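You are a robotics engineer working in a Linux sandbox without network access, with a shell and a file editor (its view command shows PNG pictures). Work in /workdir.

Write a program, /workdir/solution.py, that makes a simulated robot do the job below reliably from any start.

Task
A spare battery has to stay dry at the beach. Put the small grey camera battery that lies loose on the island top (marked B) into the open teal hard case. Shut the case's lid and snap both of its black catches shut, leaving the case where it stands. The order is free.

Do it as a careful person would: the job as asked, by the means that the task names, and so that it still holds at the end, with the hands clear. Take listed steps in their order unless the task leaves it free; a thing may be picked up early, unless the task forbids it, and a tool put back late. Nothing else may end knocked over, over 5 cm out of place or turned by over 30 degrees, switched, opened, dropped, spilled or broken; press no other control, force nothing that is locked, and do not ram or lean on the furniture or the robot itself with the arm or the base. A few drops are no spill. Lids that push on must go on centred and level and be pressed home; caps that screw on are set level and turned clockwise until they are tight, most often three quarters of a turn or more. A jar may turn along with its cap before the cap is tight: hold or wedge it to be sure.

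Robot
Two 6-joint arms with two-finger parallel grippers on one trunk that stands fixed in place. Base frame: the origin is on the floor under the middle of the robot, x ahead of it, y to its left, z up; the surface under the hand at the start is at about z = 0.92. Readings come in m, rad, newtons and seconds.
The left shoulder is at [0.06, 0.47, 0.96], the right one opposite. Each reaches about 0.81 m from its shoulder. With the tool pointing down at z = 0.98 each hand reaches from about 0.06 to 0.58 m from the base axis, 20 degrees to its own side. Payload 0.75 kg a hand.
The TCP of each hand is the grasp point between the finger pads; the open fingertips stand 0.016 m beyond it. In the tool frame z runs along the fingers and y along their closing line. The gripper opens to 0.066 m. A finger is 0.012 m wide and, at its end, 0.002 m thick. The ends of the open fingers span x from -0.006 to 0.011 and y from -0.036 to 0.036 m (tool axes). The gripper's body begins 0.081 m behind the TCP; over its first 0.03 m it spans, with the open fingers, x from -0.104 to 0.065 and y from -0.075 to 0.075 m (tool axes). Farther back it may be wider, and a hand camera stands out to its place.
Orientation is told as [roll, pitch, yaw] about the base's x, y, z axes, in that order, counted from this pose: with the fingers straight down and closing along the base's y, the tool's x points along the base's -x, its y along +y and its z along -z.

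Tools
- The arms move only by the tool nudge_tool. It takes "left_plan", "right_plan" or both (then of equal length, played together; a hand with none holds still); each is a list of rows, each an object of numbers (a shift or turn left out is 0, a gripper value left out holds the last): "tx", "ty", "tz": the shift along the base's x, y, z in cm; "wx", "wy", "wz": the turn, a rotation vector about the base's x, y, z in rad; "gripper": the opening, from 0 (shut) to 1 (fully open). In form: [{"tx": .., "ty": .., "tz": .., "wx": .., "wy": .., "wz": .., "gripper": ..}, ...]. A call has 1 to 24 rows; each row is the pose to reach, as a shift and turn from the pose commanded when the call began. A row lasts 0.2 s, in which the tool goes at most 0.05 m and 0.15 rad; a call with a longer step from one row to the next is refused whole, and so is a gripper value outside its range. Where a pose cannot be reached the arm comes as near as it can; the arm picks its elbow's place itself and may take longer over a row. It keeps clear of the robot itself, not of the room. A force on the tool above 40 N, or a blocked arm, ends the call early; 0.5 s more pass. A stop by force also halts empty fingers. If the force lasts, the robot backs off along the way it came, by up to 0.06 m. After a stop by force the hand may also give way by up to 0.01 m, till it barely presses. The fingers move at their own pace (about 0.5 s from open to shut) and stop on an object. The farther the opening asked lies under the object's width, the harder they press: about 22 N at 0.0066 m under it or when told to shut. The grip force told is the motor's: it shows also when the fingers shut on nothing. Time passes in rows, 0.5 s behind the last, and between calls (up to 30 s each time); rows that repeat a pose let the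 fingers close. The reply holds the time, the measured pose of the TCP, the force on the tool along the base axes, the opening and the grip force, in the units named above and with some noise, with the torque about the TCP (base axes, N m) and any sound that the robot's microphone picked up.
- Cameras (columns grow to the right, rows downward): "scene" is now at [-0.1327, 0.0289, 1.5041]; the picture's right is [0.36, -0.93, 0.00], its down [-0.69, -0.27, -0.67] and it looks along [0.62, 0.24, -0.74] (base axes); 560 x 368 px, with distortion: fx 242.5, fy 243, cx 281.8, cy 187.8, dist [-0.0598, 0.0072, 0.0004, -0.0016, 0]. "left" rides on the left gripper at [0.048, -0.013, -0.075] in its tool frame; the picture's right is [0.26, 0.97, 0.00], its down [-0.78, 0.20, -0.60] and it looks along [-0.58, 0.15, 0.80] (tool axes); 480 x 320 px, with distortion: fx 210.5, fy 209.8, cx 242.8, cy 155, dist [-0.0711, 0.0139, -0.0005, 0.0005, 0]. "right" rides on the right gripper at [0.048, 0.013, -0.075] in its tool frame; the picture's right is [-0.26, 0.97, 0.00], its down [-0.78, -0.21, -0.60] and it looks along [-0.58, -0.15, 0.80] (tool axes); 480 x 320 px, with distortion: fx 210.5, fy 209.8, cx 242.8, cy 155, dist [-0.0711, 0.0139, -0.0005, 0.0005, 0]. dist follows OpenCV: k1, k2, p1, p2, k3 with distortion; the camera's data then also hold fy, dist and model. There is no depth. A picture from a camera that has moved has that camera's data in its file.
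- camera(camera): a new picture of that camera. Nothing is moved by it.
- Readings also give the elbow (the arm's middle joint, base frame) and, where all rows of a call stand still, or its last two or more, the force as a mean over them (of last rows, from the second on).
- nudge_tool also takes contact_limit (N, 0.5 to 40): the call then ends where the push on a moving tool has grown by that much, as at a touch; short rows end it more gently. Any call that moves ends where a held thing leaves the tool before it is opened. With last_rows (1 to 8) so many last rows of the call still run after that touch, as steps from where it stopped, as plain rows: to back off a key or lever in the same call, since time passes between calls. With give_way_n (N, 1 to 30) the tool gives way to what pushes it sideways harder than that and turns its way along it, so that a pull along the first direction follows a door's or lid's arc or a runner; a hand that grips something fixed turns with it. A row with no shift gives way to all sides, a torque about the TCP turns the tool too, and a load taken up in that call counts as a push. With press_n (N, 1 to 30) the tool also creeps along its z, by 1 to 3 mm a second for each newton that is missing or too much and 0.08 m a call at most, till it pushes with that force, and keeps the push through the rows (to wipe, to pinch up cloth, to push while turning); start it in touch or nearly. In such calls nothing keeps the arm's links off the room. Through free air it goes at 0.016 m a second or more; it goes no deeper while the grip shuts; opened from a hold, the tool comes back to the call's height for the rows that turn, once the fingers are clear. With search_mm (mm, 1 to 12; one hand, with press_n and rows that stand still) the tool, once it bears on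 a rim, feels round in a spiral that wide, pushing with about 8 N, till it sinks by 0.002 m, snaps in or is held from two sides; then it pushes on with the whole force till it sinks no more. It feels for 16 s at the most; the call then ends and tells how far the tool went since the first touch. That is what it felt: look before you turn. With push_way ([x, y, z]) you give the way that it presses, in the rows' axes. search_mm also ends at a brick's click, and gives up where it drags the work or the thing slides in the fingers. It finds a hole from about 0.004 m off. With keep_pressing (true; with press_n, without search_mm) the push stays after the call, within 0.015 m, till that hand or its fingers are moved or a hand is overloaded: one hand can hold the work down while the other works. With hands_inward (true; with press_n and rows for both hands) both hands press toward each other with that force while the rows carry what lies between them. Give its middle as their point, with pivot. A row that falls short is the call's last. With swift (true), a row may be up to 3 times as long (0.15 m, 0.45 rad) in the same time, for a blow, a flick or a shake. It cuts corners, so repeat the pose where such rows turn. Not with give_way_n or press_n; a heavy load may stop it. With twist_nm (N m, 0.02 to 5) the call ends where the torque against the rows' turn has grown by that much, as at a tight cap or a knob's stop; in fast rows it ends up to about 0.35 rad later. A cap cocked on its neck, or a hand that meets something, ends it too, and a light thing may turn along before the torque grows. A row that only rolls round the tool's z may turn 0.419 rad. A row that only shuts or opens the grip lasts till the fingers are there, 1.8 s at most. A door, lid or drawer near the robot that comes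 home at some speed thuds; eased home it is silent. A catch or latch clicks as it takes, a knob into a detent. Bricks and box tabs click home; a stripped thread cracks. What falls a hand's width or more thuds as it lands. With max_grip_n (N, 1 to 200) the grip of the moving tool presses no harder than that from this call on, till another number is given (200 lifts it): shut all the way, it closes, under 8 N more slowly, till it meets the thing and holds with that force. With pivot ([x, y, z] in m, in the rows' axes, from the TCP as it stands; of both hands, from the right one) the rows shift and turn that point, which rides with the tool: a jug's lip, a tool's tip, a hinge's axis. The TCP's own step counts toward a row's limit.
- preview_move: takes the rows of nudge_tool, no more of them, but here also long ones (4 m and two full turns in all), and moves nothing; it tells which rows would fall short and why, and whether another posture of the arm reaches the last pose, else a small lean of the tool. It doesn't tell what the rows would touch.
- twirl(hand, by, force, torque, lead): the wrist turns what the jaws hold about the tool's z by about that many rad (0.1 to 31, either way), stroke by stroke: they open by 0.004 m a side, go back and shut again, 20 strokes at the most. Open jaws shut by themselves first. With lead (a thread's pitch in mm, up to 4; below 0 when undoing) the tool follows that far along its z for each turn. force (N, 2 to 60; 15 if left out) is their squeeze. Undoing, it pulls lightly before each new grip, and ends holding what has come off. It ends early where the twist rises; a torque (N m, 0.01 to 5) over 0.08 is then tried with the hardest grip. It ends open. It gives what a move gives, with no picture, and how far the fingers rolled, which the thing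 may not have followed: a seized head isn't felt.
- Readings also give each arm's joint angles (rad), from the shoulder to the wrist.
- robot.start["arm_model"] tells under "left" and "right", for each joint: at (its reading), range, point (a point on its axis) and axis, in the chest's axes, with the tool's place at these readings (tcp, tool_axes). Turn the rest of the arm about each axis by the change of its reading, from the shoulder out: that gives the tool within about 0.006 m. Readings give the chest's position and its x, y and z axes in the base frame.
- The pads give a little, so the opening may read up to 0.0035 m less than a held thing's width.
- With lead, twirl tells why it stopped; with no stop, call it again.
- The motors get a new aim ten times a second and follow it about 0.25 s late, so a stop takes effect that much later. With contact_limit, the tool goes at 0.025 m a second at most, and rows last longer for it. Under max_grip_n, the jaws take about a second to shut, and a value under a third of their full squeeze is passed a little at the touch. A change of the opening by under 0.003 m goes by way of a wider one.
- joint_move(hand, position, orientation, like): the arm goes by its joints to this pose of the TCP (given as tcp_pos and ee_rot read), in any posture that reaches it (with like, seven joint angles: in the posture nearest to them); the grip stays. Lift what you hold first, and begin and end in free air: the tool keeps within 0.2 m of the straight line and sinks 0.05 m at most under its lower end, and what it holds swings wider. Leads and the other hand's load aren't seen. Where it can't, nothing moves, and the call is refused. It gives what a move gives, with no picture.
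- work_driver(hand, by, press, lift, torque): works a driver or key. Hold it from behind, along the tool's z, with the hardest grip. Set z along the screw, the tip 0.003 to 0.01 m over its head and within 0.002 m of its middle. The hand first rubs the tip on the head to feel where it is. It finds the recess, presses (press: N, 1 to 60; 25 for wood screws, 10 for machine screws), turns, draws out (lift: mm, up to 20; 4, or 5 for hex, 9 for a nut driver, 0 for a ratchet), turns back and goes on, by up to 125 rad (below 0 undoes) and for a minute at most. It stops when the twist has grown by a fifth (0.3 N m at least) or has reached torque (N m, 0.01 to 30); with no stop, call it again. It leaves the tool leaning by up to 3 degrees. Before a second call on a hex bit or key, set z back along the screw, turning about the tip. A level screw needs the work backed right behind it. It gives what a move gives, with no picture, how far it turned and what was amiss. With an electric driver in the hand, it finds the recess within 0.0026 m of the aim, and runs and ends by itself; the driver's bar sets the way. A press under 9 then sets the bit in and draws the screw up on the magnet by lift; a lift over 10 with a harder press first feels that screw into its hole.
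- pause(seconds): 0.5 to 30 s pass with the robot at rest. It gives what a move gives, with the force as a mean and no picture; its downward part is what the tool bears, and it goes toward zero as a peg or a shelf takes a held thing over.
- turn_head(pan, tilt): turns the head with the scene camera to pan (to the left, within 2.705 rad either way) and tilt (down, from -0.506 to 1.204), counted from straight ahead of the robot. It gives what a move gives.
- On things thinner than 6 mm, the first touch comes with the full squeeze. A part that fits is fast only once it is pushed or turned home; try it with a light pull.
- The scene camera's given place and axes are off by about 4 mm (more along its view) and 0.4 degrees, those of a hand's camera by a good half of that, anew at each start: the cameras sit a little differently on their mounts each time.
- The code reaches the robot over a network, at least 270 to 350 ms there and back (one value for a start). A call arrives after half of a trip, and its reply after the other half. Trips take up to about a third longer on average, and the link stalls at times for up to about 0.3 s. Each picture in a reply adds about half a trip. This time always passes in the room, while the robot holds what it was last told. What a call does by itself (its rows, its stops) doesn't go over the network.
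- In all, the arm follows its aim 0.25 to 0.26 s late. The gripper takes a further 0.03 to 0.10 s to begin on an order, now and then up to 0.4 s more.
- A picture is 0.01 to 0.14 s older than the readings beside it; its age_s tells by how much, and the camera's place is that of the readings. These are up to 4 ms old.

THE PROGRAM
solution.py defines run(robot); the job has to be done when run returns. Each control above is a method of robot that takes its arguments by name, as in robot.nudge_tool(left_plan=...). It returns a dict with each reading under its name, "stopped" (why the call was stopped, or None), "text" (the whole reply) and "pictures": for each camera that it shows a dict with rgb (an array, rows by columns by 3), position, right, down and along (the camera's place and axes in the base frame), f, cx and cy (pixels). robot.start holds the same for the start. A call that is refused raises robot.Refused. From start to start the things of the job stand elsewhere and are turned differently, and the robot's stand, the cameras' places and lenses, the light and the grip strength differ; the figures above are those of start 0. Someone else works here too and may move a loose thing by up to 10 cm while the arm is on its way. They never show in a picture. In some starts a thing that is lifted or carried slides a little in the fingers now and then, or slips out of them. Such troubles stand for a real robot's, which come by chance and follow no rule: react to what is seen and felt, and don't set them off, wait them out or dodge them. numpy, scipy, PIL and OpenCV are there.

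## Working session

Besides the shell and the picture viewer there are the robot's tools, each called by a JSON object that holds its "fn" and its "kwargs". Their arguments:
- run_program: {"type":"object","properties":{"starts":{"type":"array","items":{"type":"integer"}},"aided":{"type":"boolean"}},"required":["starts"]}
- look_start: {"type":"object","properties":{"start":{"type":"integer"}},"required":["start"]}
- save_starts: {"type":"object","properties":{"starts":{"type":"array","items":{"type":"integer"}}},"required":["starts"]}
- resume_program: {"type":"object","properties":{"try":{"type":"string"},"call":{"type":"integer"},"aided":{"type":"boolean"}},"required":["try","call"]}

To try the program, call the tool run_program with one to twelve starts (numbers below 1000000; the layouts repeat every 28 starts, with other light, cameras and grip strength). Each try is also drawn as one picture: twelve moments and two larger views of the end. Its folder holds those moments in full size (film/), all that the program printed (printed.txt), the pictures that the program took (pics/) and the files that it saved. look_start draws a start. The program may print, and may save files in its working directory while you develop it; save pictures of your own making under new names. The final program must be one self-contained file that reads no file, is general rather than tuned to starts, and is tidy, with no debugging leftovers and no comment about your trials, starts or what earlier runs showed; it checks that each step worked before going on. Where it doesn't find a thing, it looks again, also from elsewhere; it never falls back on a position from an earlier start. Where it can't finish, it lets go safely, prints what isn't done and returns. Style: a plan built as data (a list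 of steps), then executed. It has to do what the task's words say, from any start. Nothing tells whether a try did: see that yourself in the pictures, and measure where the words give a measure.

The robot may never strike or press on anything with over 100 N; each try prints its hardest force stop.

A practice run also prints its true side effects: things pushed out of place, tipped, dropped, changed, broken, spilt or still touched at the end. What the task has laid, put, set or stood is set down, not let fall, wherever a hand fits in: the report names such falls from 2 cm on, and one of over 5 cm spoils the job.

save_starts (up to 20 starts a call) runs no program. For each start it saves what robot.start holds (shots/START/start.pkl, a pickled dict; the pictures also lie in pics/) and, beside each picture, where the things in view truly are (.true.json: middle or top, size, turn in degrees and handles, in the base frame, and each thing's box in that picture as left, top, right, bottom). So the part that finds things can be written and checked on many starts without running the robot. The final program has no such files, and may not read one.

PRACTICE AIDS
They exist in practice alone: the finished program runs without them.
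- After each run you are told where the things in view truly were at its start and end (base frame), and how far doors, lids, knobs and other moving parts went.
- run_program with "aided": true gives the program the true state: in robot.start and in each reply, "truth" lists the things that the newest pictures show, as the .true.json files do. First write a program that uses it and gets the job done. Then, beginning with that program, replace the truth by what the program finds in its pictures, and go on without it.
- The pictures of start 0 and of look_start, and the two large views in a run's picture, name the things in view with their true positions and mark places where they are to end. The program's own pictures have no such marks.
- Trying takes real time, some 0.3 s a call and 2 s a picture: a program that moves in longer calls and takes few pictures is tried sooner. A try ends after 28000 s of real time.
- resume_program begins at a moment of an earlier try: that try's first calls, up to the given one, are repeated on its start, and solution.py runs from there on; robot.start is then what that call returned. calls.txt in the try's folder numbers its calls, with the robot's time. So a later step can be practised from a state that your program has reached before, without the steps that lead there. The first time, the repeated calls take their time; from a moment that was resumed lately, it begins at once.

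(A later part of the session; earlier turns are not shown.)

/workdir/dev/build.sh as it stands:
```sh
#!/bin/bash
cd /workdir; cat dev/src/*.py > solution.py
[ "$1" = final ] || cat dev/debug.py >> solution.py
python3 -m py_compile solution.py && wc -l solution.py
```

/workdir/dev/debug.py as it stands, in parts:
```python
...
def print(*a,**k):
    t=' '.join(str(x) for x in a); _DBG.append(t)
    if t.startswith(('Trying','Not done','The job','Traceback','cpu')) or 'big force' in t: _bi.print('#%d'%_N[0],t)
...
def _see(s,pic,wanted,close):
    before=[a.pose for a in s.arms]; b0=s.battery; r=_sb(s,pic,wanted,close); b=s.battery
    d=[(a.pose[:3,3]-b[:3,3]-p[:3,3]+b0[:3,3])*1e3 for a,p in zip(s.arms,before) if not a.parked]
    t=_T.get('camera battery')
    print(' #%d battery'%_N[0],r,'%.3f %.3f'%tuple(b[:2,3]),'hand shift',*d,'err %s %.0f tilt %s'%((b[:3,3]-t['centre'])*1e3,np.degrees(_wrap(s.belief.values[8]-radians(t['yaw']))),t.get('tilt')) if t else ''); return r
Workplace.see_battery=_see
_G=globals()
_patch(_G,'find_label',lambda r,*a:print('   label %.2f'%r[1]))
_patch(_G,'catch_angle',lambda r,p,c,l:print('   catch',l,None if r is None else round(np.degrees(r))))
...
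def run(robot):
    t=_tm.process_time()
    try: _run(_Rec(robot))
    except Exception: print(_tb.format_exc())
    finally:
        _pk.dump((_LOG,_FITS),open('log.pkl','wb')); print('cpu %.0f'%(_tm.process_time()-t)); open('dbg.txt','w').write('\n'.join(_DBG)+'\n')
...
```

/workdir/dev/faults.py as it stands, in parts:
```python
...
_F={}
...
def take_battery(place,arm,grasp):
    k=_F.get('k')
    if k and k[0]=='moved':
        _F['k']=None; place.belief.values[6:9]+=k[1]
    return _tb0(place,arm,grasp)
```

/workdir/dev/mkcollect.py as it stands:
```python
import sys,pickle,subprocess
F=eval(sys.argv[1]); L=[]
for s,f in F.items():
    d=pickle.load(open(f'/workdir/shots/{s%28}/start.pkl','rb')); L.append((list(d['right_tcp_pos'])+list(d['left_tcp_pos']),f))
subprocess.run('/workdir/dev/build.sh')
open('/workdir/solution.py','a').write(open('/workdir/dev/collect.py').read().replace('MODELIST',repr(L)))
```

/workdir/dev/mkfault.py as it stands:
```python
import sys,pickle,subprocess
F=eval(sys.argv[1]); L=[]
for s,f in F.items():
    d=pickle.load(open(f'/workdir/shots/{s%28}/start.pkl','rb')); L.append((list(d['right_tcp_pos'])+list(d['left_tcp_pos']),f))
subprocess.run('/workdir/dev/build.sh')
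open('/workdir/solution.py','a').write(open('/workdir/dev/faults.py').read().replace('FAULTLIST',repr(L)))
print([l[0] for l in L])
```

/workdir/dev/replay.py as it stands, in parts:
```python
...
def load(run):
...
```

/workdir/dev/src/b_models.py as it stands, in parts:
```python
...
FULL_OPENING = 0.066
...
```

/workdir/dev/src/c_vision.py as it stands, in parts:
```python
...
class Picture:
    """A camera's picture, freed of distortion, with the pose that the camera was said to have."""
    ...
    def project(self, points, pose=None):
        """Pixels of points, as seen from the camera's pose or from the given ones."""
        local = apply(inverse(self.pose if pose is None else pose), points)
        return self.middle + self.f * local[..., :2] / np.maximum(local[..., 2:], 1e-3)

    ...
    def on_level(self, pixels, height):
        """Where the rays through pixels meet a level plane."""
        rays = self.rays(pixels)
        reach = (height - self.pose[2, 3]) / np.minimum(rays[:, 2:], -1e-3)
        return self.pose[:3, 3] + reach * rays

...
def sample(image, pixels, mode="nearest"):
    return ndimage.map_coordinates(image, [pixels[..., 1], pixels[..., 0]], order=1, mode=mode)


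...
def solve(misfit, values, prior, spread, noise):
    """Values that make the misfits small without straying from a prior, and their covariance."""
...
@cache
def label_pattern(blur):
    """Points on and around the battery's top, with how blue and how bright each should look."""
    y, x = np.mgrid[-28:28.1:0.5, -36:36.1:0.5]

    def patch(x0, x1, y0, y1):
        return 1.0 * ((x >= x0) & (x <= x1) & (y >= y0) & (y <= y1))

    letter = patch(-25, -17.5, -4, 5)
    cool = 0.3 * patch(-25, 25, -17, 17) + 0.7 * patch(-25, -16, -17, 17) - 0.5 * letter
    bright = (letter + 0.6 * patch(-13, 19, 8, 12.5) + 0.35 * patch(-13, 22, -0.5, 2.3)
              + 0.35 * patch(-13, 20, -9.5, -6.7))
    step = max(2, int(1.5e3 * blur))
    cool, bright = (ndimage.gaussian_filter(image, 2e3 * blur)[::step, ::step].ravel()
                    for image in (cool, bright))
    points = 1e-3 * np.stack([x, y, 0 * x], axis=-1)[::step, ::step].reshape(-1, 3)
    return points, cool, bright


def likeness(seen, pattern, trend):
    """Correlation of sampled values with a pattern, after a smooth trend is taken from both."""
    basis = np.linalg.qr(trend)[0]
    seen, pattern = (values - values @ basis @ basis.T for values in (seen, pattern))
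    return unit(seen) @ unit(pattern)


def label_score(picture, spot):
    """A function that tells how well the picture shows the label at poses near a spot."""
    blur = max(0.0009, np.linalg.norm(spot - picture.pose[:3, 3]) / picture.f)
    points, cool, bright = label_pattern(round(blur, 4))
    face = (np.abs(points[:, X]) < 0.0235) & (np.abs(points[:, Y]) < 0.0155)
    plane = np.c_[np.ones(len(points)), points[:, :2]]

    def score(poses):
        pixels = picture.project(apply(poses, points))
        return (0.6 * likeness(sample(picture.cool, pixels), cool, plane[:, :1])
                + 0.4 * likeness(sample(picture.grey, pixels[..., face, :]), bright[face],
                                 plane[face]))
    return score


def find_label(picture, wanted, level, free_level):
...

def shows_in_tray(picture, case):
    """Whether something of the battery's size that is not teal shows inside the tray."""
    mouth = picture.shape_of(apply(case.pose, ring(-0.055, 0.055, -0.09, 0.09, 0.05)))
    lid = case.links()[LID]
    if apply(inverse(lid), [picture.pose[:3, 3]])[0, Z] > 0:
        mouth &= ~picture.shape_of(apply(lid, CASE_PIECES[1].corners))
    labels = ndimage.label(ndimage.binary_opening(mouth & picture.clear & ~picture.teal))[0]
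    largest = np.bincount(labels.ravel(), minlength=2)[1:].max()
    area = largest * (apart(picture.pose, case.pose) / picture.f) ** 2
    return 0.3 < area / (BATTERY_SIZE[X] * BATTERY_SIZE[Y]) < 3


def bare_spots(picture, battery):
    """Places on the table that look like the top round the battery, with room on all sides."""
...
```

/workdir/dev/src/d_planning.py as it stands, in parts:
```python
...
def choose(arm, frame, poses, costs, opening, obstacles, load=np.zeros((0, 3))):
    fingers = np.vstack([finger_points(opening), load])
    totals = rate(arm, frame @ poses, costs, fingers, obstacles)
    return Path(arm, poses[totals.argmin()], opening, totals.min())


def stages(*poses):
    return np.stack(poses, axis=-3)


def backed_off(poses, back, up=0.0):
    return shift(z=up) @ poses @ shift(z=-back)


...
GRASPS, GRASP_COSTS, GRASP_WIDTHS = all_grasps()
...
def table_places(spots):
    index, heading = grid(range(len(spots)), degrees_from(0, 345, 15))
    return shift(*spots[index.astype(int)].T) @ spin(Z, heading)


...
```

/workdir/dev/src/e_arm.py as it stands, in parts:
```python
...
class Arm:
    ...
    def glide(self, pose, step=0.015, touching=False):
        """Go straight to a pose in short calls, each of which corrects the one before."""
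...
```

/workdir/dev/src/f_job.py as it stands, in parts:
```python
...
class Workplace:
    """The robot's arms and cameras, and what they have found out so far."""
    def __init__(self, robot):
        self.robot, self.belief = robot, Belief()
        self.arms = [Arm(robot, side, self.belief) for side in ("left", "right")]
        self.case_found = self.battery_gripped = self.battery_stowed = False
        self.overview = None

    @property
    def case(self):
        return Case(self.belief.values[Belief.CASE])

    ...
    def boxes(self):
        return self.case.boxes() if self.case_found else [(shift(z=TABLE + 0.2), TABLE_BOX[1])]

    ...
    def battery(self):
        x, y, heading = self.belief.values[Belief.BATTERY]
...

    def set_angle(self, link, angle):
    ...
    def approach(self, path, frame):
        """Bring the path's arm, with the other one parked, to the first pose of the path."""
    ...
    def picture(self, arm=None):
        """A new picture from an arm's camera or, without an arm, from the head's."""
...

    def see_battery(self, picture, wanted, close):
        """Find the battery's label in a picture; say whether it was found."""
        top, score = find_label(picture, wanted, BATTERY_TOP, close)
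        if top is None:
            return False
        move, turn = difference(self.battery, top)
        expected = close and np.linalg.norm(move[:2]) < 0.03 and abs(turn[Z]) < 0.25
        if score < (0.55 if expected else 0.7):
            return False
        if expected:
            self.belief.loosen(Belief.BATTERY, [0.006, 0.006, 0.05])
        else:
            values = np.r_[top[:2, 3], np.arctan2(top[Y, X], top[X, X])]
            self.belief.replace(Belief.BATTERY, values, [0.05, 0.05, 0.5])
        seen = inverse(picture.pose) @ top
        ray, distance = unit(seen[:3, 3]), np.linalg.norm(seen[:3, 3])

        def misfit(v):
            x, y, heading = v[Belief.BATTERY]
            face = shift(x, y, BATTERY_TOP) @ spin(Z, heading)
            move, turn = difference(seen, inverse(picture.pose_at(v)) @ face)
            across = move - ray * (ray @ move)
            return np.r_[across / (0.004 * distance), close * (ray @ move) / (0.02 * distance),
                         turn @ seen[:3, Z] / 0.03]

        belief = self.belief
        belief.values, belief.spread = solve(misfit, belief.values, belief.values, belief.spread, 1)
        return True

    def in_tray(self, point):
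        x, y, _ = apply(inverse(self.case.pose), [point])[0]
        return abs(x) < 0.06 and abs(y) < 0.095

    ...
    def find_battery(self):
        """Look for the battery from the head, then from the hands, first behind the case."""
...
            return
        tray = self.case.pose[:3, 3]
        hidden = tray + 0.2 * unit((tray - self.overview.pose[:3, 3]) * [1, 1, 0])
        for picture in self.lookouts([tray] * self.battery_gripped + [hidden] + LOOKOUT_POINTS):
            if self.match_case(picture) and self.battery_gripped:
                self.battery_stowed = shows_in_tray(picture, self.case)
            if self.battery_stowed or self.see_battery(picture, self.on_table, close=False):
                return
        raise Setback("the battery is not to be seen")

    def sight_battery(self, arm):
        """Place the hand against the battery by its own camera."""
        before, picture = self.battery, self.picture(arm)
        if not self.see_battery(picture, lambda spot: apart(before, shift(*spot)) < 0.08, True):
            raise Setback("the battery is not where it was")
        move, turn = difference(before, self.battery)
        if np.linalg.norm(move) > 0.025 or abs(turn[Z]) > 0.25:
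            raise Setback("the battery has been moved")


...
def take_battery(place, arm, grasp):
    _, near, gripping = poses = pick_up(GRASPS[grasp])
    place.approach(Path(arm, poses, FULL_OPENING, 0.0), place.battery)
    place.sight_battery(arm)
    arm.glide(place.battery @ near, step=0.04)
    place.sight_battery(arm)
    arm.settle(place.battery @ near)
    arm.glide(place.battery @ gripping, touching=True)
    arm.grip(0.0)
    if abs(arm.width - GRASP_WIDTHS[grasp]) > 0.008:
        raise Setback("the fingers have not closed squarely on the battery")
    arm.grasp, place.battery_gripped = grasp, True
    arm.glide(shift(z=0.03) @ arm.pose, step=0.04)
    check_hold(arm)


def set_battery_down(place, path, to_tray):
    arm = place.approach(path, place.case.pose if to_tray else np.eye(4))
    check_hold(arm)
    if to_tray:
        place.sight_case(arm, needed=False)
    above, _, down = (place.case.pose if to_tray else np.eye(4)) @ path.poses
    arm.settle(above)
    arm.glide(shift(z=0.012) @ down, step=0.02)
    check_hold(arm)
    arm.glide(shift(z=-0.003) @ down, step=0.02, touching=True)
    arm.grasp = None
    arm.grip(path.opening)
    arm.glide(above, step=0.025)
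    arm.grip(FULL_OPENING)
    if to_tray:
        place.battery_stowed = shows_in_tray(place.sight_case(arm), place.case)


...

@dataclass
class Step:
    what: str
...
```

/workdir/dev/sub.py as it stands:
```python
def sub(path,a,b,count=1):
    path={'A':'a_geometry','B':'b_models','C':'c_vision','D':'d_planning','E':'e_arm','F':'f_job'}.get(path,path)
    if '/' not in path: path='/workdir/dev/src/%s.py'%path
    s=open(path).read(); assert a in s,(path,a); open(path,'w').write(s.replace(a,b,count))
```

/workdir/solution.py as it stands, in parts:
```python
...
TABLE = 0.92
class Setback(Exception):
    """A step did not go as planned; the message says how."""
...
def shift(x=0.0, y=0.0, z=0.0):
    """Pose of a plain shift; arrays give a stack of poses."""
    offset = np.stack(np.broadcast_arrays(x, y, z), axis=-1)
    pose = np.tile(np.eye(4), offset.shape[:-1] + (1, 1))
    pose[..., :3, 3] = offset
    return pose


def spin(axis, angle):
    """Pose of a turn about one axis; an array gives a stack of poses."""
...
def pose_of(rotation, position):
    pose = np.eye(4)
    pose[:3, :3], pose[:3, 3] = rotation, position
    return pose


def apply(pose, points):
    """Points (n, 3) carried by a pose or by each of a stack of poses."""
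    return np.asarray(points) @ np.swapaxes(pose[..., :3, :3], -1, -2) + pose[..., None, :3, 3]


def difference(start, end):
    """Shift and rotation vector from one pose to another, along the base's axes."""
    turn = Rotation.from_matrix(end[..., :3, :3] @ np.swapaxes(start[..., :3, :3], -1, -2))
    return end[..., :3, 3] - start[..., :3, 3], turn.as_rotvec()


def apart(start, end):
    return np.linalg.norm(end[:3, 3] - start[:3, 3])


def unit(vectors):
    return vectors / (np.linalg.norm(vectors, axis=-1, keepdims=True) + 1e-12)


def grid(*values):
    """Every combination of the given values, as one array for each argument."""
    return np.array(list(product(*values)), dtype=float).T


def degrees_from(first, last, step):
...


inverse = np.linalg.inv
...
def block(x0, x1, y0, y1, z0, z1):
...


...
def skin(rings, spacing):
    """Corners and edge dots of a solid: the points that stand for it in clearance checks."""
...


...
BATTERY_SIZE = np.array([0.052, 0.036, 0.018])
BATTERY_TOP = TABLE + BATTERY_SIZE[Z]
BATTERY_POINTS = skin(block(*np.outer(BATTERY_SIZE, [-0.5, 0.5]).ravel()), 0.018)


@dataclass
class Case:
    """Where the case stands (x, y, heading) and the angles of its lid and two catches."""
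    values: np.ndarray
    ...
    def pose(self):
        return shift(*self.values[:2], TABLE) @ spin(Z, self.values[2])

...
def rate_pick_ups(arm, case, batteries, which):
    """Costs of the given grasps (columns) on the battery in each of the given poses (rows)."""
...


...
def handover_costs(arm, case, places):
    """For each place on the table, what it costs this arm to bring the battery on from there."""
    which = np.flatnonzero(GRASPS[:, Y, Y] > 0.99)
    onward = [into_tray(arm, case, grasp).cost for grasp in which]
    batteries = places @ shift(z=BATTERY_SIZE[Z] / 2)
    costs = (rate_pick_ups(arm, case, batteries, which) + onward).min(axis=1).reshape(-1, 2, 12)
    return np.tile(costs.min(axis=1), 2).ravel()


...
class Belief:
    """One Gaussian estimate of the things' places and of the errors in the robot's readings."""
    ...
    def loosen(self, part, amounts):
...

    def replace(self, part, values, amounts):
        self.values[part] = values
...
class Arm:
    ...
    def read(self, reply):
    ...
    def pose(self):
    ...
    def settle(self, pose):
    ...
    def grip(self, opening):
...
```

View /workdir/dev/m.png

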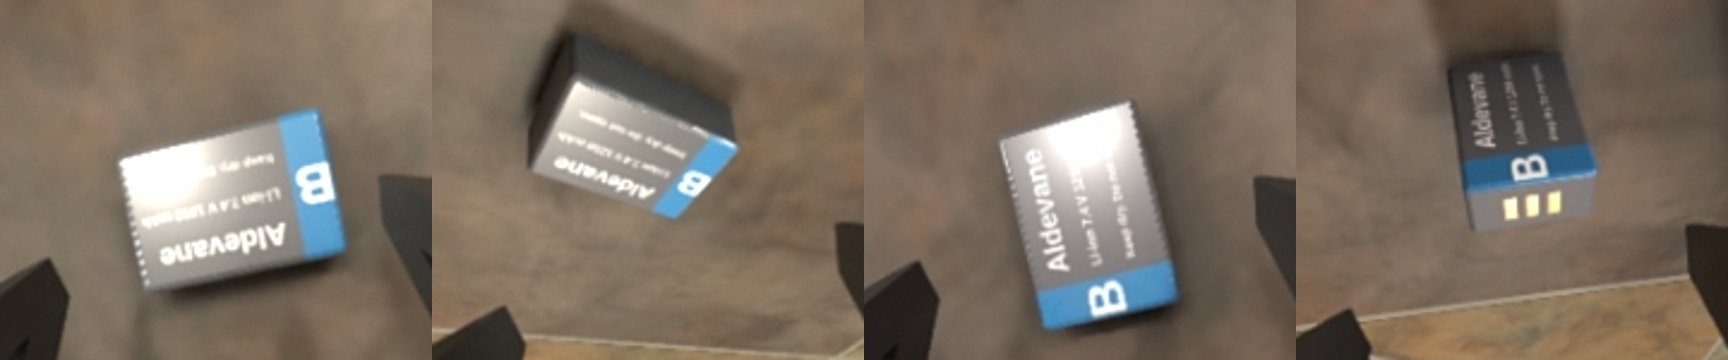

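```bash
cd /workdir
cat > /tmp/ed.py <<'E'
import sys; sys.path.insert(0,'/workdir/dev')
from sub import sub
sub('B','''BATTERY_TOP = TABLE + BATTERY_SIZE[Z]
BATTERY_POINTS = skin(block(*np.outer(BATTERY_SIZE, [-0.5, 0.5]).ravel()), 0.018)
''','''BATTERY_POINTS = skin(block(*np.outer(BATTERY_SIZE, [-0.5, 0.5]).ravel()), 0.018)
LABEL = shift(z=BATTERY_SIZE[Z] / 2)
# The ways the battery can rest on the table: flat, on a long edge, or on an end.
STANCES = [shift(z=BATTERY_SIZE[up] / 2) @ spin(axis, angle) for up, axis, angle in (
    (Z, Z, 0), (Y, X, pi / 2), (Y, X, -pi / 2), (X, Y, pi / 2), (X, Y, -pi / 2))]
''')
s=open('/workdir/dev/src/c_vision.py').read()
a=s.index('@cache\ndef label_pattern'); b=s.index('def shows_in_tray')
new='''@cache
def label_pattern(blur):
    """Points on and around the battery's label, with how blue and how bright each should look."""
    y, x = np.mgrid[-28:28.1:0.5, -36:36.1:0.5]

    def patch(x0, x1, y0, y1):
        return 1.0 * ((x >= x0) & (x <= x1) & (y >= y0) & (y <= y1))

    letter = patch(-25, -17.5, -4, 5)
    cool = 0.3 * patch(-25, 25, -17, 17) + 0.7 * patch(-25, -16, -17, 17) - 0.5 * letter
    bright = (letter + 0.6 * patch(-13, 19, 8, 12.5) + 0.35 * patch(-13, 22, -0.5, 2.3)
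              + 0.35 * patch(-13, 20, -9.5, -6.7))
    step = max(2, int(1.5e3 * blur))
    points = 1e-3 * np.stack([x, y, 0 * x], axis=-1)[::step, ::step].reshape(-1, 3)
    return points, *(ndimage.gaussian_filter(image, 2e3 * blur)[::step, ::step].ravel()
                     for image in (cool, bright, bright[::-1]))


def likeness(seen, pattern, trend):
    """Correlation of sampled values with a pattern, after a smooth trend is taken from both."""
    basis = np.linalg.qr(trend)[0]
    seen, pattern = (values - values @ basis @ basis.T for values in (seen, pattern))
    return unit(seen) @ unit(pattern)


def label_score(picture, spot):
    """A function that tells how well the picture shows the label at poses near a spot.

    Both large faces of the battery bear the label, one of them mirrored.
    """
    sight = picture.pose[:3, 3] - spot
    points, cool, *prints = label_pattern(round(max(0.0009, np.linalg.norm(sight) / picture.f), 4))
    face = (np.abs(points[:, X]) < 0.0235) & (np.abs(points[:, Y]) < 0.0155)
    plane = np.c_[np.ones(len(points)), points[:, :2]]

    def score(poses):
        pixels = picture.project(apply(poses, points))
        grey = sample(picture.grey, pixels[..., face, :])
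        match = (0.6 * likeness(sample(picture.cool, pixels), cool, plane[:, :1])
                 + 0.4 * np.maximum(*(likeness(grey, text[face], plane[face]) for text in prints)))
        return match * np.clip(4 * poses[..., :3, Z] @ unit(sight), 0, 1)
    return score


def find_label(picture, wanted, stance, close):
    """How well the label of a battery in this stance shows (1 at best), and the label's pose.

    Only places for which wanted(point) holds are tried. From close by, the label's distance is
    taken from its size in the picture, else from the table's height.
    """
    blue = ndimage.gaussian_filter(picture.blue, 1.0)
    peaks = ((blue == ndimage.maximum_filter(blue, 7)) & picture.clear
             & (blue > ndimage.uniform_filter(blue, 31) + 0.02))
    pixels = [pixel for pixel in np.argwhere(peaks)[np.argsort(-blue[peaks])][:, ::-1]
              if wanted(picture.on_level(pixel, TABLE + BATTERY_SIZE[Z])[0])]
    heading, aside = grid(degrees_from(0, 350, 10), np.linspace(-0.012, 0.012, 7))
    labels = spin(Z, heading) @ stance @ LABEL
    bands = (labels @ shift(-0.0205, aside))[:, :3, 3]
    guesses, found = [], [(0.0, None)]
    for pixel in pixels[:10 if close else 30]:
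        spots = picture.on_level(pixel, TABLE + bands[:, 2:])
        score, poses = label_score(picture, spots[0]), shift(*(spots - bands).T) @ labels
        scores = score(poses)
        guesses.append((scores.max(), poses[scores.argmax()], score))
    for _, guess, score in sorted(guesses, key=lambda guess: -guess[0])[:3]:
        ray = unit(guess[:3, 3] - picture.pose[:3, 3])

        def label(x, y, turn, depth=0.0):
            return pose_of(spin(Z, turn / 30)[:3, :3] @ guess[:3, :3],
                           guess[:3, 3] + [x / 1e3, y / 1e3, 0] + ray * depth / 3e2)

        simplex = 2 * np.eye(4 + close, 3 + close, -1)
        result = minimize(lambda v: 0.002 * np.sum(v[3:] ** 2) - score(label(*v)), simplex[0],
                          method="Nelder-Mead",
                          options={"initial_simplex": simplex, "xatol": 0.05, "fatol": 1e-4})
        found.append((-result.fun, label(*result.x)))
    return max(found, key=lambda pair: pair[0])


'''
open('/workdir/dev/src/c_vision.py','w').write(s[:a]+new+s[b:])
s=open('/workdir/dev/src/f_job.py').read()
a=s.index('    def see_battery'); b=s.index('    def in_tray')
new='''    def see_battery(self, picture, wanted, close):
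        """Find the battery's label in a picture; say whether it was found."""
        stances = STANCES if self.battery_astray else STANCES[:1]
        score, label, stance = max(((*find_label(picture, wanted, stance, close), stance)
                                    for stance in stances), key=lambda find: find[0])
        if label is None:
            return False
        move, turn = difference(self.battery @ LABEL, label)
        expected = close and np.linalg.norm(move[:2]) < 0.03 and np.linalg.norm(turn) < 0.25
        if score < (0.55 if expected else 0.7):
            return False
        if expected:
            self.belief.loosen(Belief.BATTERY, [0.006, 0.006, 0.05])
        else:
            foot = label @ inverse(stance @ LABEL)
            values = np.r_[foot[:2, 3], np.arctan2(foot[Y, X], foot[X, X])]
            self.belief.replace(Belief.BATTERY, values, [0.05, 0.05, 0.5])
        self.stance, seen = stance, inverse(picture.pose) @ label
        ray, distance = unit(seen[:3, 3]), np.linalg.norm(seen[:3, 3])

        def misfit(v):
            face = standing_at(v[Belief.BATTERY]) @ stance @ LABEL
            move, turn = difference(seen, inverse(picture.pose_at(v)) @ face)
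            across = move - ray * (ray @ move)
            return np.r_[across / (0.004 * distance), close * (ray @ move) / (0.02 * distance),
                         turn @ picture.pose[Z, :3] / 0.03]

        belief = self.belief
        belief.values, belief.spread = solve(misfit, belief.values, belief.values, belief.spread, 1)
        return True

'''
open('/workdir/dev/src/f_job.py','w').write(s[:a]+new+s[b:])
sub('B','''@dataclass
class Case:''','''def standing_at(values):
    """Pose on the table with this x, y and heading."""
    return shift(*values[:2], TABLE) @ spin(Z, values[2])


@dataclass
class Case:''')
sub('B','''        return shift(*self.values[:2], TABLE) @ spin(Z, self.values[2])''','''        return standing_at(self.values)''')
sub('F','''        x, y, heading = self.belief.values[Belief.BATTERY]
        return shift(x, y, TABLE + BATTERY_SIZE[Z] / 2) @ spin(Z, heading)
''','''        return standing_at(self.belief.values[Belief.BATTERY]) @ self.stance
''')
sub('F','''        self.case_found = self.battery_gripped = self.battery_stowed = False
        self.overview = None
''','''        self.overview, self.stance = None, STANCES[0]
        self.case_found = False
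        self.battery_sighted = False  # seen from close by, and not touched since
        self.battery_astray = False  # lifted, and not known to have been set down
        self.battery_stowed = False
''')
sub('F','''        if self.see_battery(self.overview, self.on_table, close=False):
            return
''','''        if self.battery_sighted or self.see_battery(self.overview, self.on_table, close=False):
            return
''')
sub('F','battery_gripped','battery_astray',9)
sub('F','''        if not self.see_battery(picture, lambda spot: apart(before, shift(*spot)) < 0.08, True):
            raise Setback("the battery is not where it was")
        move, turn = difference(before, self.battery)
        if np.linalg.norm(move) > 0.025 or abs(turn[Z]) > 0.25:
''','''        self.battery_sighted = self.see_battery(
            picture, lambda spot: apart(before, shift(*spot)) < 0.08, close=True)
        if not self.battery_sighted:
            raise Setback("the battery is not where it was")
        move, turn = difference(before, self.battery)
        if np.linalg.norm(move) > 0.025 or np.linalg.norm(turn) > 0.25:
''')
sub('F','''    arm.settle(place.battery @ near)
''','''    place.battery_sighted, place.battery_astray = False, True
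    arm.settle(place.battery @ near)
''')
sub('F','''    arm.grasp, place.battery_astray = grasp, True
''','''    arm.grasp = grasp
''')
sub('F','''    arm.grasp = None
    arm.grip(path.opening)
''','''    arm.grasp, place.battery_astray = None, to_tray
    arm.grip(path.opening)
''')
sub('D','''    batteries = places @ shift(z=BATTERY_SIZE[Z] / 2)
    costs = (rate_pick_ups(arm, case, batteries, which) + onward).min(axis=1).reshape(-1, 2, 12)
    return np.tile(costs.min(axis=1), 2).ravel()''','''    costs = (rate_pick_ups(arm, case, places @ STANCES[0], which) + onward).min(axis=1)
    return np.tile(costs.reshape(-1, 2, 12).min(axis=1), 2).ravel()''')
sub('/workdir/dev/debug.py',"print('   label %.2f'%r[1])","print('   label %.2f'%r[0])")
sub('/workdir/dev/debug.py',"""' #%d battery'%_N[0],r,""","""' #%d battery'%_N[0],r,'stance',[i for i,x in enumerate(STANCES) if x is s.stance],""")
E
python3 /tmp/ed.py && dev/build.sh final && ls runs/*/log.pkl | tr '\n' ' ' | cut -c1-1500; cat dev/replay.py | head -40
```

```text
1484 solution.py
runs/004_start1/log.pkl runs/005_start22/log.pkl runs/006_start22/log.pkl runs/007_start22/log.pkl runs/008_start22/log.pkl runs/009_start22/log.pkl runs/011_start1/log.pkl runs/012_start1/log.pkl runs/013_start1/log.pkl runs/014_start0/log.pkl runs/014_start2/log.pkl runs/014_start3/log.pkl runs/014_start4/log.pkl runs/014_start5/log.pkl runs/014_start6/log.pkl runs/015_start0/log.pkl runs/015_start10/log.pkl runs/015_start11/log.pkl runs/015_start3/log.pkl runs/015_start5/log.pkl runs/015_start7/log.pkl runs/015_start8/log.pkl runs/015_start9/log.pkl runs/016_start12/log.pkl runs/016_start13/log.pkl runs/016_start15/log.pkl runs/016_start16/log.pkl runs/016_start17/log.pkl runs/016_start18/log.pkl runs/016_start19/log.pkl runs/016_start20/log.pkl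 runs/017_start21/log.pkl runs/017_start22/log.pkl runs/017_start23/log.pkl runs/017_start24/log.pkl runs/017_start25/log.pkl runs/017_start26/log.pkl runs/017_start27/log.pkl runs/019_start1/log.pkl runs/019_start18/log.pkl runs/019_start27/log.pkl runs/019_start3/log.pkl runs/019_start9/log.pkl runs/021_start1/log.pkl runs/021_start10/log.pkl runs/021_start20/log.pkl runs/021_start24/log.pkl runs/021_start27/log.pkl runs/021_start9/log.pkl 
import glob,sys,pickle,time
for f in sorted(glob.glob('/workdir/dev/src/[a-f]_*.py')): exec(open(f).read())
sys.path.insert(0,'/workdir/dev'); from mont import mont,prep
np.set_printoptions(precision=1,suppress=True,linewidth=200)
def load(run):
    "list of dicts: one per case fit"
    LOG,FITS=pickle.load(open(run+'/log.pkl','rb')); byn={e[0]:e for e in LOG}; out=[]
    for n,v0,s0,v1,pose,mounts,widths,loads in FITS:
        while byn[n][1]!='camera': n-=1
        _,_,k,r,_=byn[n]; name=k['camera']; P=Picture(r['pictures'][name]); said=P.pose
        if name!='scene':
            i=int(name=='right'); sh=np.array([.06,.47-.94*i,.96]); part=Belief.JOINTS[name]
            last=next(byn[m][3] for m in range(n,0,-1) if 'left_tcp_pos' in byn[m][3])
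            rd=joint_angles(sh,pose_of(Rotation.from_euler('xyz',last[name+'_ee_rot']).as_matrix(),last[name+'_tcp_pos'])@FINGERS_DOWN)
            rd=joint_angles(sh,pose@inverse(mounts[i]))-v1[part]
            P.pose_at=lambda v,sh=sh,rd=rd,part=part,m=mounts[i]: tool_pose(sh,rd+v[part])@m
            for side in (1,-1): P.hide(apply(said@inverse(mounts[i]),np.vstack(finger_rings(widths[i],side)[:2])),5)
            if loads[i] is not None: P.hide(apply(said@inverse(mounts[i])@loads[i],BATTERY_POINTS),12)
        else: P.pose_at=lambda v,said=said: said@moved(v[Belief.HEAD])
        P.pose=pose; T={t['name']:t for t in (r.get('truth') or [])}
        out.append(dict(n=n,name=name,P=P,v0=v0,s0=s0,v=v1,T=T,run=run))
    return out
def draw(e,case=None,links=(0,1,2,3),scale=1):
    P=e['P']; case=case or Case(e['v'][:6]); im=prep(P.rgb[...,::-1].clip(0,255)); im[~P.clear]=im[~P.clear]*.7+np.array([40,0,0])
    im=cv2.resize(im,None,fx=scale,fy=scale,interpolation=cv2.INTER_CUBIC)
    o=Outline(P,case,links)
    if len(o.pixels):
      for p,a,t in zip(o.pixels,o.agreement(),o.is_teal): cv2.circle(im,tuple(int(x) for x in np.round((p+.5)*scale-.5)),1,((0,255,0) if t else (0,255,255)) if a else (0,0,255),-1)
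    cv2.putText(im,'%s #%d %s'%(e['run'][-11:],e['n'],e['name']),(3,12),0,.4,(0,255,255),1); return im
def truecase(e):
    c=Case(e['v'][:6].copy())
    for k,nm in ((2,'left case catch'),(3,'right case catch')):
        if nm in e['T']: c=c.with_angle(k,radians(e['T'][nm]['now']))
    return c
```

```bash
cd /workdir && cat > /tmp/lb.py <<'E'
exec(open('/workdir/dev/replay.py').read())
def go(f,after=0,before=999):
    LOG,_=pickle.load(open(f,'rb')); bat=None
    for n,name,k,r,v in LOG:
        for t in r.get('truth') or []:
            if t['name']=='camera battery': bat=t
        if name!='camera' or n<after or n>before or n<8 or bat is None: continue
        cam=k['camera']; P=Picture(r['pictures'][cam]); c=np.array(bat['centre']); d=np.linalg.norm(P.pose[:3,3]-c)
        close=d<.2
        want=(lambda p:np.linalg.norm(p-c)<.08) if close else (lambda p:.15<p[0]<.85 and abs(p[1])<.6)
        t0=time.time(); res=[find_label(P,want,s,close) for s in STANCES]
        print(f[-22:],n,cam[0],'d%.2f'%d,'tilt',bat.get('tilt'),'z%.3f'%c[2],' '.join('%.2f(%3.0f)'%(s,0 if l is None else 1e3*np.linalg.norm((l@inverse(LABEL))[:3,3]-c)) for s,l in res),'%.1fs'%(time.time()-t0),flush=True)
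if __name__=='__main__':
    for a in sys.argv[1:]:
        f,x,y=a.split(':'); go(f,int(x),int(y))
E
python3 /tmp/lb.py dev/data/down1.pkl:0:99 dev/data/end10.pkl:0:99 2>&1 | cut -c1-160 | head -30
```

```text
dev/data/down1.pkl 8 s d0.83 tilt 0 z0.929 0.87(  5) 0.62(381) 0.57(437) 0.60( 22) 0.63( 45) 4.3s
dev/data/down1.pkl 11 r d0.20 tilt 0 z0.929 0.88(  4) 0.32( 30) 0.40( 15) 0.47( 32) 0.39( 37) 5.0s
dev/data/down1.pkl 14 r d0.13 tilt 0 z0.929 0.86(  4) 0.43( 49) 0.53( 21) 0.46( 25) 0.33( 40) 5.3s
dev/data/down1.pkl 30 s d0.85 tilt 180 z0.929 0.84(  6) 0.85( 11) 0.64( 36) 0.56(324) 0.56( 24) 3.5s
dev/data/down1.pkl 33 r d0.28 tilt 180 z0.929 0.91( 10) 0.64(733) 0.62(776) 0.58( 22) 0.49( 30) 8.5s
dev/data/down1.pkl 35 r d0.28 tilt 180 z0.929 0.64( 14) 0.60(560) 0.50(366) 0.46(593) 0.45( 18) 9.1s
dev/data/down1.pkl 37 r d0.21 tilt 180 z0.929 0.89( 10) 0.41(330) 0.42(401) 0.59( 25) 0.56( 36) 12.1s
dev/data/down1.pkl 39 r d0.16 tilt 180 z0.929 0.84(  9) 0.42( 12) 0.38( 24) 0.55( 21) 0.51( 33) 5.5s
dev/data/end10.pkl 8 s d0.92 tilt 0 z0.929 0.82(  6) 0.59( 39) 0.81( 12) 0.54(453) 0.57(407) 2.4s
dev/data/end10.pkl 11 r d0.19 tilt 0 z0.929 0.85(  5) 0.31( 32) 0.37( 91) 0.44( 67) 0.42( 31) 5.1s
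dev/data/end10.pkl 14 r d0.14 tilt 0 z0.929 0.83(  2) 0.39( 25) 0.36( 48) 0.46( 25) 0.48( 30) 5.1s
dev/data/end10.pkl 29 s d0.91 tilt 90 z0.946 0.80( 18) 0.55( 46) 0.49(274) 0.91(  7) 0.57(359) 2.5s
dev/data/end10.pkl 32 r d0.26 tilt 90 z0.946 0.61( 21) 0.50(100) 0.42( 40) 0.87(  2) 0.55( 26) 12.0s
dev/data/end10.pkl 34 r d0.27 tilt 90 z0.946 0.65( 19) 0.44( 38) 0.43( 43) 0.88(  4) 0.54( 28) 11.9s
dev/data/end10.pkl 36 r d0.21 tilt 90 z0.946 0.68( 17) 0.47(358) 0.45( 62) 0.89(  1) 0.49(386) 11.0s
dev/data/end10.pkl 38 r d0.17 tilt 90 z0.946 0.62( 11) 0.43( 38) 0.42( 54) 0.86(  4) 0.42( 38) 5.3s
```

```bash
cd /workdir && cat > /tmp/ed.py <<'E'
import sys; sys.path.insert(0,'/workdir/dev')
from sub import sub
sub('F','''        stances = STANCES if self.battery_astray else STANCES[:1]
        score, label, stance = max(((*find_label(picture, wanted, stance, close), stance)
                                    for stance in stances), key=lambda find: find[0])
''','''        finds = [(*find_label(picture, wanted, stance, close), stance)
                 for stance in (STANCES if self.battery_astray else STANCES[:1])]
        score, label, stance = max(finds, key=lambda find: find[0] + 0.05 * (find is finds[0]))
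''')
E
python3 /tmp/ed.py; cat >> dev/faults.py <<'E'
_mb0=move_battery
def move_battery(place):
    k=_F.get('k')
    if not (k and k[0]=='tip'): return _mb0(place)
    _F['k']=None; mode=k[1]; _P[0]=place; place.find_battery(); case=place.case; bat=place.battery
    spots=bare_spots(place.overview,bat[:3,3]); d=np.linalg.norm(spots-bat[:3,3]-[-.04,0,0],axis=1)
    spots=spots[(d>.02)&(d<.12)][::3]; best=(np.inf,); rng=np.random.default_rng(k[2])
    for arm in place.arms:
        costs=rate_pick_ups(arm,case,bat[None],np.arange(len(GRASPS)))[0]
        for g in np.argsort(costs):
            if not np.isfinite(costs[g]) or costs[g]>best[0]: break
            if (GRASP_WIDTHS[g]>.04)!=(mode=='edge') or np.abs(GRASPS[g,:2,1]).max()<.99: continue
            for sg in (1,-1):
                R=pose_of(Rotation.from_rotvec(GRASPS[g,:3,1]*sg*pi/2).as_matrix(),[0,0,.016 if mode=='edge' else .024])
                tools=table_places(spots)@R@GRASPS[g]
                if tools[0,2,2]>.1: continue
                p=choose(arm,np.eye(4),stages(backed_off(tools,.04,.02),shift(z=.03)@tools,tools),rng.uniform(0,30,len(tools)),FULL_OPENING,[(case.boxes(),case.boxes())]*3)
                if p.cost+costs[g]<best[0]: best=(p.cost+costs[g],g,p)
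    _,g,p=best; arm=p.arm; p.poses=p.poses[1:]
    take_battery(place,arm,g); place.approach(p,np.eye(4)); arm.glide(p.poses[1],step=.01,touching=True); arm.grasp=None; arm.grip(FULL_OPENING)
    raise Setback('FAULT tipped')
_see0=Workplace.see_battery
def _see1(s,*a,**k):
    r=_see0(s,*a,**k); t=_T.get('camera battery'); _bi.print('#%d'%_N[0],'seen',r,[i for i,x in enumerate(STANCES) if x is s.stance],'true z',t and t['centre'][2]) if s.battery_astray else 0; return r
Workplace.see_battery=_see1
_sl0=shut_lid
def shut_lid(place):
    _bi.print('stowed',_T.get('camera battery')); raise SystemError
E
sed -i 's/except Exception: print(_tb.format_exc())/except SystemError: pass\n    except Exception: print(_tb.format_exc())/' dev/debug.py
python3 dev/mkfault.py "{10:('slip',.75),9:('tip','edge',1),27:('tip','end',2),24:('tip','edge',3),20:('tip','end',4)}"
```

```text
1570 solution.py
[[0.2753, -0.2227, 1.2183, 0.3, 0.4701, 1.158], [0.236, -0.6755, 1.2106, 0.3007, 0.4701, 1.1584], [0.2853, -0.2104, 1.218, 0.3003, 0.4697, 1.1584], [0.3009, -0.4699, 1.158, 0.3002, 0.4697, 1.1587], [0.3007, -0.4705, 1.1584, 0.3007, 0.2911, 1.2188]]
```

{"fn": "run_program", "kwargs": {"starts": [10,9,27,24,20], "aided": true}}

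```text
start 10: the program ran to its end; ended at 264 s after 99 calls; force stops 0; side effects: battery was dropped, not set down; camera battery was let fall 6 cm into its place; picture: runs/022_start10/film.png
truly, at the start (base frame, m): camera battery middle [0.518, -0.318, 0.929], turned 66.0 degrees; hard case middle [0.504, -0.08, 0.945], turned -63.0 degrees; hard case lid middle [0.586, -0.039, 1.037], turned to 100.4 degrees (shut 0.0, open 120.0); left case catch middle [0.4, -0.071, 0.948], turned to 80.0 degrees (shut 0.0, open 80.0); right case catch middle [0.45, -0.169, 0.948], turned to 80.0 degrees (shut 0.0, open 80.0); wallet middle [0.53, 0.19, 0.929], turned -76.0 degrees
truly, at the end (base frame, m): camera battery middle [0.411, -0.202, 0.951], turned -104.0 degrees; hard case middle [0.504, -0.08, 0.945], turned -63.0 degrees; hard case lid middle [0.586, -0.038, 1.037], turned to 100.4 degrees (shut 0.0, open 120.0); left case catch middle [0.4, -0.071, 0.948], turned to 80.0 degrees (shut 0.0, open 80.0); right case catch middle [0.45, -0.169, 0.948], turned to 80.0 degrees (shut 0.0, open 80.0)
truly, parts that move: hard case lid turns from 0 (shut) to 120 (open) degrees: 100.4 at the start, 100.4 to 100.4 on the way, 100.4 at the end; left case catch turns from 0 (shut) to 80 (open) degrees: 80 at the start, 80 to 80 on the way, 80 at the end; right case catch turns from 0 (shut) to 80 (open) degrees: 80 at the start, 80 to 80 on the way, 80 at the end; tripod leg turns from -60 (shut) to 60 (open) degrees: 0 at the start, 0 to 0 on the way, 0 at the end; tripod leg turns from -60 (shut) to 60 (open) degrees: -0 at the start, -0 to -0 on the way, -0 at the end; tripod leg turns from -60 (shut) to 60 (open) degrees: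 -0 at the start, -0 to -0 on the way, -0 at the end; tripod leg turns from -60 (shut) to 60 (open) degrees: -0 at the start, -0 to -0 on the way, -0 at the end; tripod leg turns from -60 (shut) to 60 (open) degrees: -0 at the start, -0 to -0 on the way, -0 at the end
fault ('slip', 0.75)
#23 Trying to put the battery into the case: FAULT ('slip', 0.75) at [ 42.1 -20.8 101.9].
#28 seen True [0] true z 0.951
#31 seen False [0] true z 0.951
#31 Trying to put the battery into the case: the battery is not where it was.
#36 seen True [0] true z 0.951
#39 seen False [0] true z 0.951
#39 Trying to put the battery into the case: the battery is not where it was.
#44 seen True [0] true z 0.951
#47 seen False [0] true z 0.951
#47 Trying to put the battery into the case: the battery is not where it was.
#52 seen True [0] true z 0.951
#55 seen False [0] true z 0.951
#55 Trying to put the battery into the case: the battery is not where it was.
#60 seen True [0] true z 0.951
#63 seen False [0] true z 0.951
#63 Trying to put the battery into the case: the battery is not where it was.
#68 seen True [0] true z 0.951
#71 seen False [0] true z 0.951
#71 Trying to put the battery into the case: the battery is not where it was.
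#76 seen True [0] true z 0.951
#79 seen False [0] true z 0.951
#79 Trying to put the battery into the case: the battery is not where it was.
#84 seen True [0] true z 0.951
#87 seen False [0] true z 0.951
#87 Trying to put the battery into the case: the battery is not where it was.
#91 seen True [0] true z 0.951
#94 seen False [0] true z 0.951
#94 Trying to put the battery into the case: the battery is not where it was.
#99 Not done: put the battery into the case; shut the lid; raise one catch; snap one catch shut; raise the other catch; snap the other catch shut
#99 cpu 97

start 9: the program ran to its end; ended at 12 s after 8 calls; force stops 0; side effects: none; picture: runs/022_start9/film.png
truly, at the start (base frame, m): camera battery middle [0.621, -0.312, 0.929], turned 14.0 degrees; hard case middle [0.457, 0.016, 0.945], turned 4.0 degrees; hard case lid middle [0.451, 0.108, 1.037], turned to 100.4 degrees (shut 0.0, open 120.0); left case catch middle [0.409, -0.076, 0.948], turned to 80.0 degrees (shut 0.0, open 80.0); right case catch middle [0.519, -0.068, 0.948], turned to 80.0 degrees (shut 0.0, open 80.0)
truly, at the end (base frame, m): camera battery middle [0.621, -0.312, 0.929], turned 14.0 degrees; hard case middle [0.457, 0.016, 0.945], turned 4.0 degrees; hard case lid middle [0.451, 0.108, 1.037], turned to 100.4 degrees (shut 0.0, open 120.0); left case catch middle [0.409, -0.076, 0.948], turned to 80.0 degrees (shut 0.0, open 80.0); right case catch middle [0.519, -0.068, 0.948], turned to 80.0 degrees (shut 0.0, open 80.0)
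truly, parts that move: hard case lid turns from 0 (shut) to 120 (open) degrees: 100.4 at the start, 100.4 to 100.4 on the way, 100.4 at the end; left case catch turns from 0 (shut) to 80 (open) degrees: 80 at the start, 80 to 80 on the way, 80 at the end; right case catch turns from 0 (shut) to 80 (open) degrees: 80 at the start, 80 to 80 on the way, 80 at the end
fault ('tip', 'edge', 1)
#8 Traceback (most recent call last):
  File "solution.py", line 1565, in run
    try: _run(_Rec(robot))
         ~~~~^^^^^^^^^^^^^
  File "solution.py", line 1480, in run
    if not attempt(place, step.what, step.do):
           ~~~~~~~^^^^^^^^^^^^^^^^^^^^^^^^^^^
  File "solution.py", line 1459, in attempt
    do(place)
    ~~^^^^^^^
  File "solution.py", line 1619, in move_battery
    _,g,p=best; arm=p.arm; p.poses=p.poses[1:]
    ^^^^^
ValueError: not enough values to unpack (expected 3, got 1)

#8 cpu 2

start 27: the program ran to its end; ended at 12 s after 8 calls; force stops 0; side effects: none; picture: runs/022_start27/film.png
truly, at the start (base frame, m): camera battery middle [0.53, -0.23, 0.929], turned 125.0 degrees; hard case middle [0.476, -0.036, 0.945], turned -14.0 degrees; hard case lid middle [0.498, 0.054, 1.037], turned to 100.4 degrees (shut 0.0, open 120.0); left case catch middle [0.402, -0.108, 0.948], turned to 80.0 degrees (shut 0.0, open 80.0); right case catch middle [0.509, -0.134, 0.948], turned to 80.0 degrees (shut 0.0, open 80.0); wallet middle [0.6, 0.368, 0.929], turned -76.0 degrees
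truly, at the end (base frame, m): camera battery middle [0.53, -0.23, 0.929], turned 125.0 degrees; hard case middle [0.476, -0.036, 0.945], turned -14.0 degrees; hard case lid middle [0.498, 0.054, 1.037], turned to 100.4 degrees (shut 0.0, open 120.0); left case catch middle [0.402, -0.108, 0.948], turned to 80.0 degrees (shut 0.0, open 80.0); right case catch middle [0.509, -0.134, 0.948], turned to 80.0 degrees (shut 0.0, open 80.0); wallet middle [0.6, 0.368, 0.929], turned -76.0 degrees
truly, parts that move: hard case lid turns from 0 (shut) to 120 (open) degrees: 100.4 at the start, 100.4 to 100.4 on the way, 100.4 at the end; left case catch turns from 0 (shut) to 80 (open) degrees: 80 at the start, 80 to 80 on the way, 80 at the end; right case catch turns from 0 (shut) to 80 (open) degrees: 80 at the start, 80 to 80 on the way, 80 at the end
fault ('tip', 'end', 2)
#8 Traceback (most recent call last):
  File "solution.py", line 1565, in run
    try: _run(_Rec(robot))
         ~~~~^^^^^^^^^^^^^
  File "solution.py", line 1480, in run
    if not attempt(place, step.what, step.do):
           ~~~~~~~^^^^^^^^^^^^^^^^^^^^^^^^^^^
  File "solution.py", line 1459, in attempt
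    do(place)
    ~~^^^^^^^
  File "solution.py", line 1619, in move_battery
    _,g,p=best; arm=p.arm; p.poses=p.poses[1:]
    ^^^^^
ValueError: not enough values to unpack (expected 3, got 1)

#8 cpu 2

start 24: the program ran to its end; ended at 180 s after 89 calls; force stops 0; side effects: none; picture: runs/022_start24/film.png
truly, at the start (base frame, m): camera battery middle [0.473, -0.216, 0.929], turned 114.0 degrees; hard case middle [0.417, 0.108, 0.945], turned 17.0 degrees; hard case lid middle [0.39, 0.197, 1.037], turned to 100.4 degrees (shut 0.0, open 120.0); left case catch middle [0.391, 0.008, 0.948], turned to 80.0 degrees (shut 0.0, open 80.0); right case catch middle [0.496, 0.04, 0.948], turned to 80.0 degrees (shut 0.0, open 80.0); wallet middle [0.608, 0.29, 0.929], turned -76.0 degrees; tripod leg middle [0.69, -0.507, 0.95], turned to -0.0 degrees (shut -60.0, open 60.0)
truly, at the end (base frame, m): camera battery middle [0.393, 0.085, 0.934], turned 108.0 degrees; hard case middle [0.417, 0.108, 0.945], turned 17.0 degrees; hard case lid middle [0.39, 0.197, 1.037], turned to 100.4 degrees (shut 0.0, open 120.0); left case catch middle [0.391, 0.008, 0.948], turned to 80.0 degrees (shut 0.0, open 80.0); right case catch middle [0.496, 0.04, 0.948], turned to 80.0 degrees (shut 0.0, open 80.0)
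truly, parts that move: hard case lid turns from 0 (shut) to 120 (open) degrees: 100.4 at the start, 100.4 to 100.4 on the way, 100.4 at the end; left case catch turns from 0 (shut) to 80 (open) degrees: 80 at the start, 80 to 80 on the way, 80 at the end; right case catch turns from 0 (shut) to 80 (open) degrees: 80 at the start, 80 to 80 on the way, 80 at the end; tripod leg turns from -60 (shut) to 60 (open) degrees: -0 at the start, -0 to -0 on the way, -0 at the end; tripod leg turns from -60 (shut) to 60 (open) degrees: 0 at the start, 0 to 0 on the way, 0 at the end; tripod leg turns from -60 (shut) to 60 (open) degrees: -0 at the start, -0 to -0 on the way, -0 at the end; tripod leg turns from -60 (shut) to 60 (open) degrees: -0 at the start, -0 to -0 on the way, -0 at the end; tripod leg turns from -60 (shut) to 60 (open) degrees: -0 at the start, -0 to -0 on the way, -0 at the end
fault ('tip', 'edge', 3)
#29 Trying to put the battery into the case: FAULT tipped.
#34 seen True [1] true z 0.938
#37 seen True [1] true z 0.938
#40 seen True [1] true z 0.938
stowed {'name': 'camera battery', 'centre': [0.393, 0.085, 0.934], 'size': [0.052, 0.036, 0.018], 'yaw': 108.0, 'tilt': 0, 'foot_top_z': [0.925, 0.943]}
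#89 cpu 30

start 20: the program ran to its end; ended at 299 s after 115 calls; force stops 0; side effects: none; picture: runs/022_start20/film.png
truly, at the start (base frame, m): camera battery middle [0.49, -0.143, 0.929], turned -149.0 degrees; hard case middle [0.525, 0.198, 0.945], turned 145.0 degrees; hard case lid middle [0.471, 0.122, 1.037], turned to 100.4 degrees (shut 0.0, open 120.0); left case catch middle [0.62, 0.238, 0.948], turned to 80.0 degrees (shut 0.0, open 80.0); right case catch middle [0.531, 0.302, 0.948], turned to 80.0 degrees (shut 0.0, open 80.0)
truly, at the end (base frame, m): camera battery middle [0.499, 0.213, 0.934], turned -109.0 degrees; hard case middle [0.525, 0.198, 0.945], turned 145.0 degrees; hard case lid middle [0.471, 0.122, 1.037], turned to 100.4 degrees (shut 0.0, open 120.0); left case catch middle [0.62, 0.238, 0.948], turned to 80.0 degrees (shut 0.0, open 80.0); right case catch middle [0.531, 0.302, 0.948], turned to 80.0 degrees (shut 0.0, open 80.0); wallet middle [0.616, 0.44, 0.929], turned -76.0 degrees
truly, parts that move: hard case lid turns from 0 (shut) to 120 (open) degrees: 100.4 at the start, 100.4 to 100.4 on the way, 100.4 at the end; left case catch turns from 0 (shut) to 80 (open) degrees: 80 at the start, 80 to 80 on the way, 80 at the end; right case catch turns from 0 (shut) to 80 (open) degrees: 80 at the start, 80 to 80 on the way, 80 at the end; tripod leg turns from -60 (shut) to 60 (open) degrees: -0 at the start, -0 to -0 on the way, -0 at the end; tripod leg turns from -60 (shut) to 60 (open) degrees: -0 at the start, -0 to -0 on the way, -0 at the end; tripod leg turns from -60 (shut) to 60 (open) degrees: 0 at the start, 0 to 0 on the way, 0 at the end; tripod leg turns from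 -60 (shut) to 60 (open) degrees: -0 at the start, -0 to -0 on the way, -0 at the end; tripod leg turns from -60 (shut) to 60 (open) degrees: -0 at the start, -0 to -0 on the way, -0 at the end
fault ('tip', 'end', 4)
#27 Trying to put the battery into the case: FAULT tipped.
#32 seen False [0] true z 0.946
#35 seen False [0] true z 0.946
#37 seen False [0] true z 0.946
#42 seen False [0] true z 0.946
#44 seen False [0] true z 0.946
#49 seen False [0] true z 0.946
#51 seen False [0] true z 0.946
#56 seen True [4] true z 0.946
#58 seen True [4] true z 0.946
#61 seen True [4] true z 0.946
stowed {'name': 'camera battery', 'centre': [0.499, 0.213, 0.934], 'size': [0.052, 0.036, 0.018], 'yaw': -109.0, 'tilt': 0, 'foot_top_z': [0.925, 0.943]}
#115 cpu 102
```

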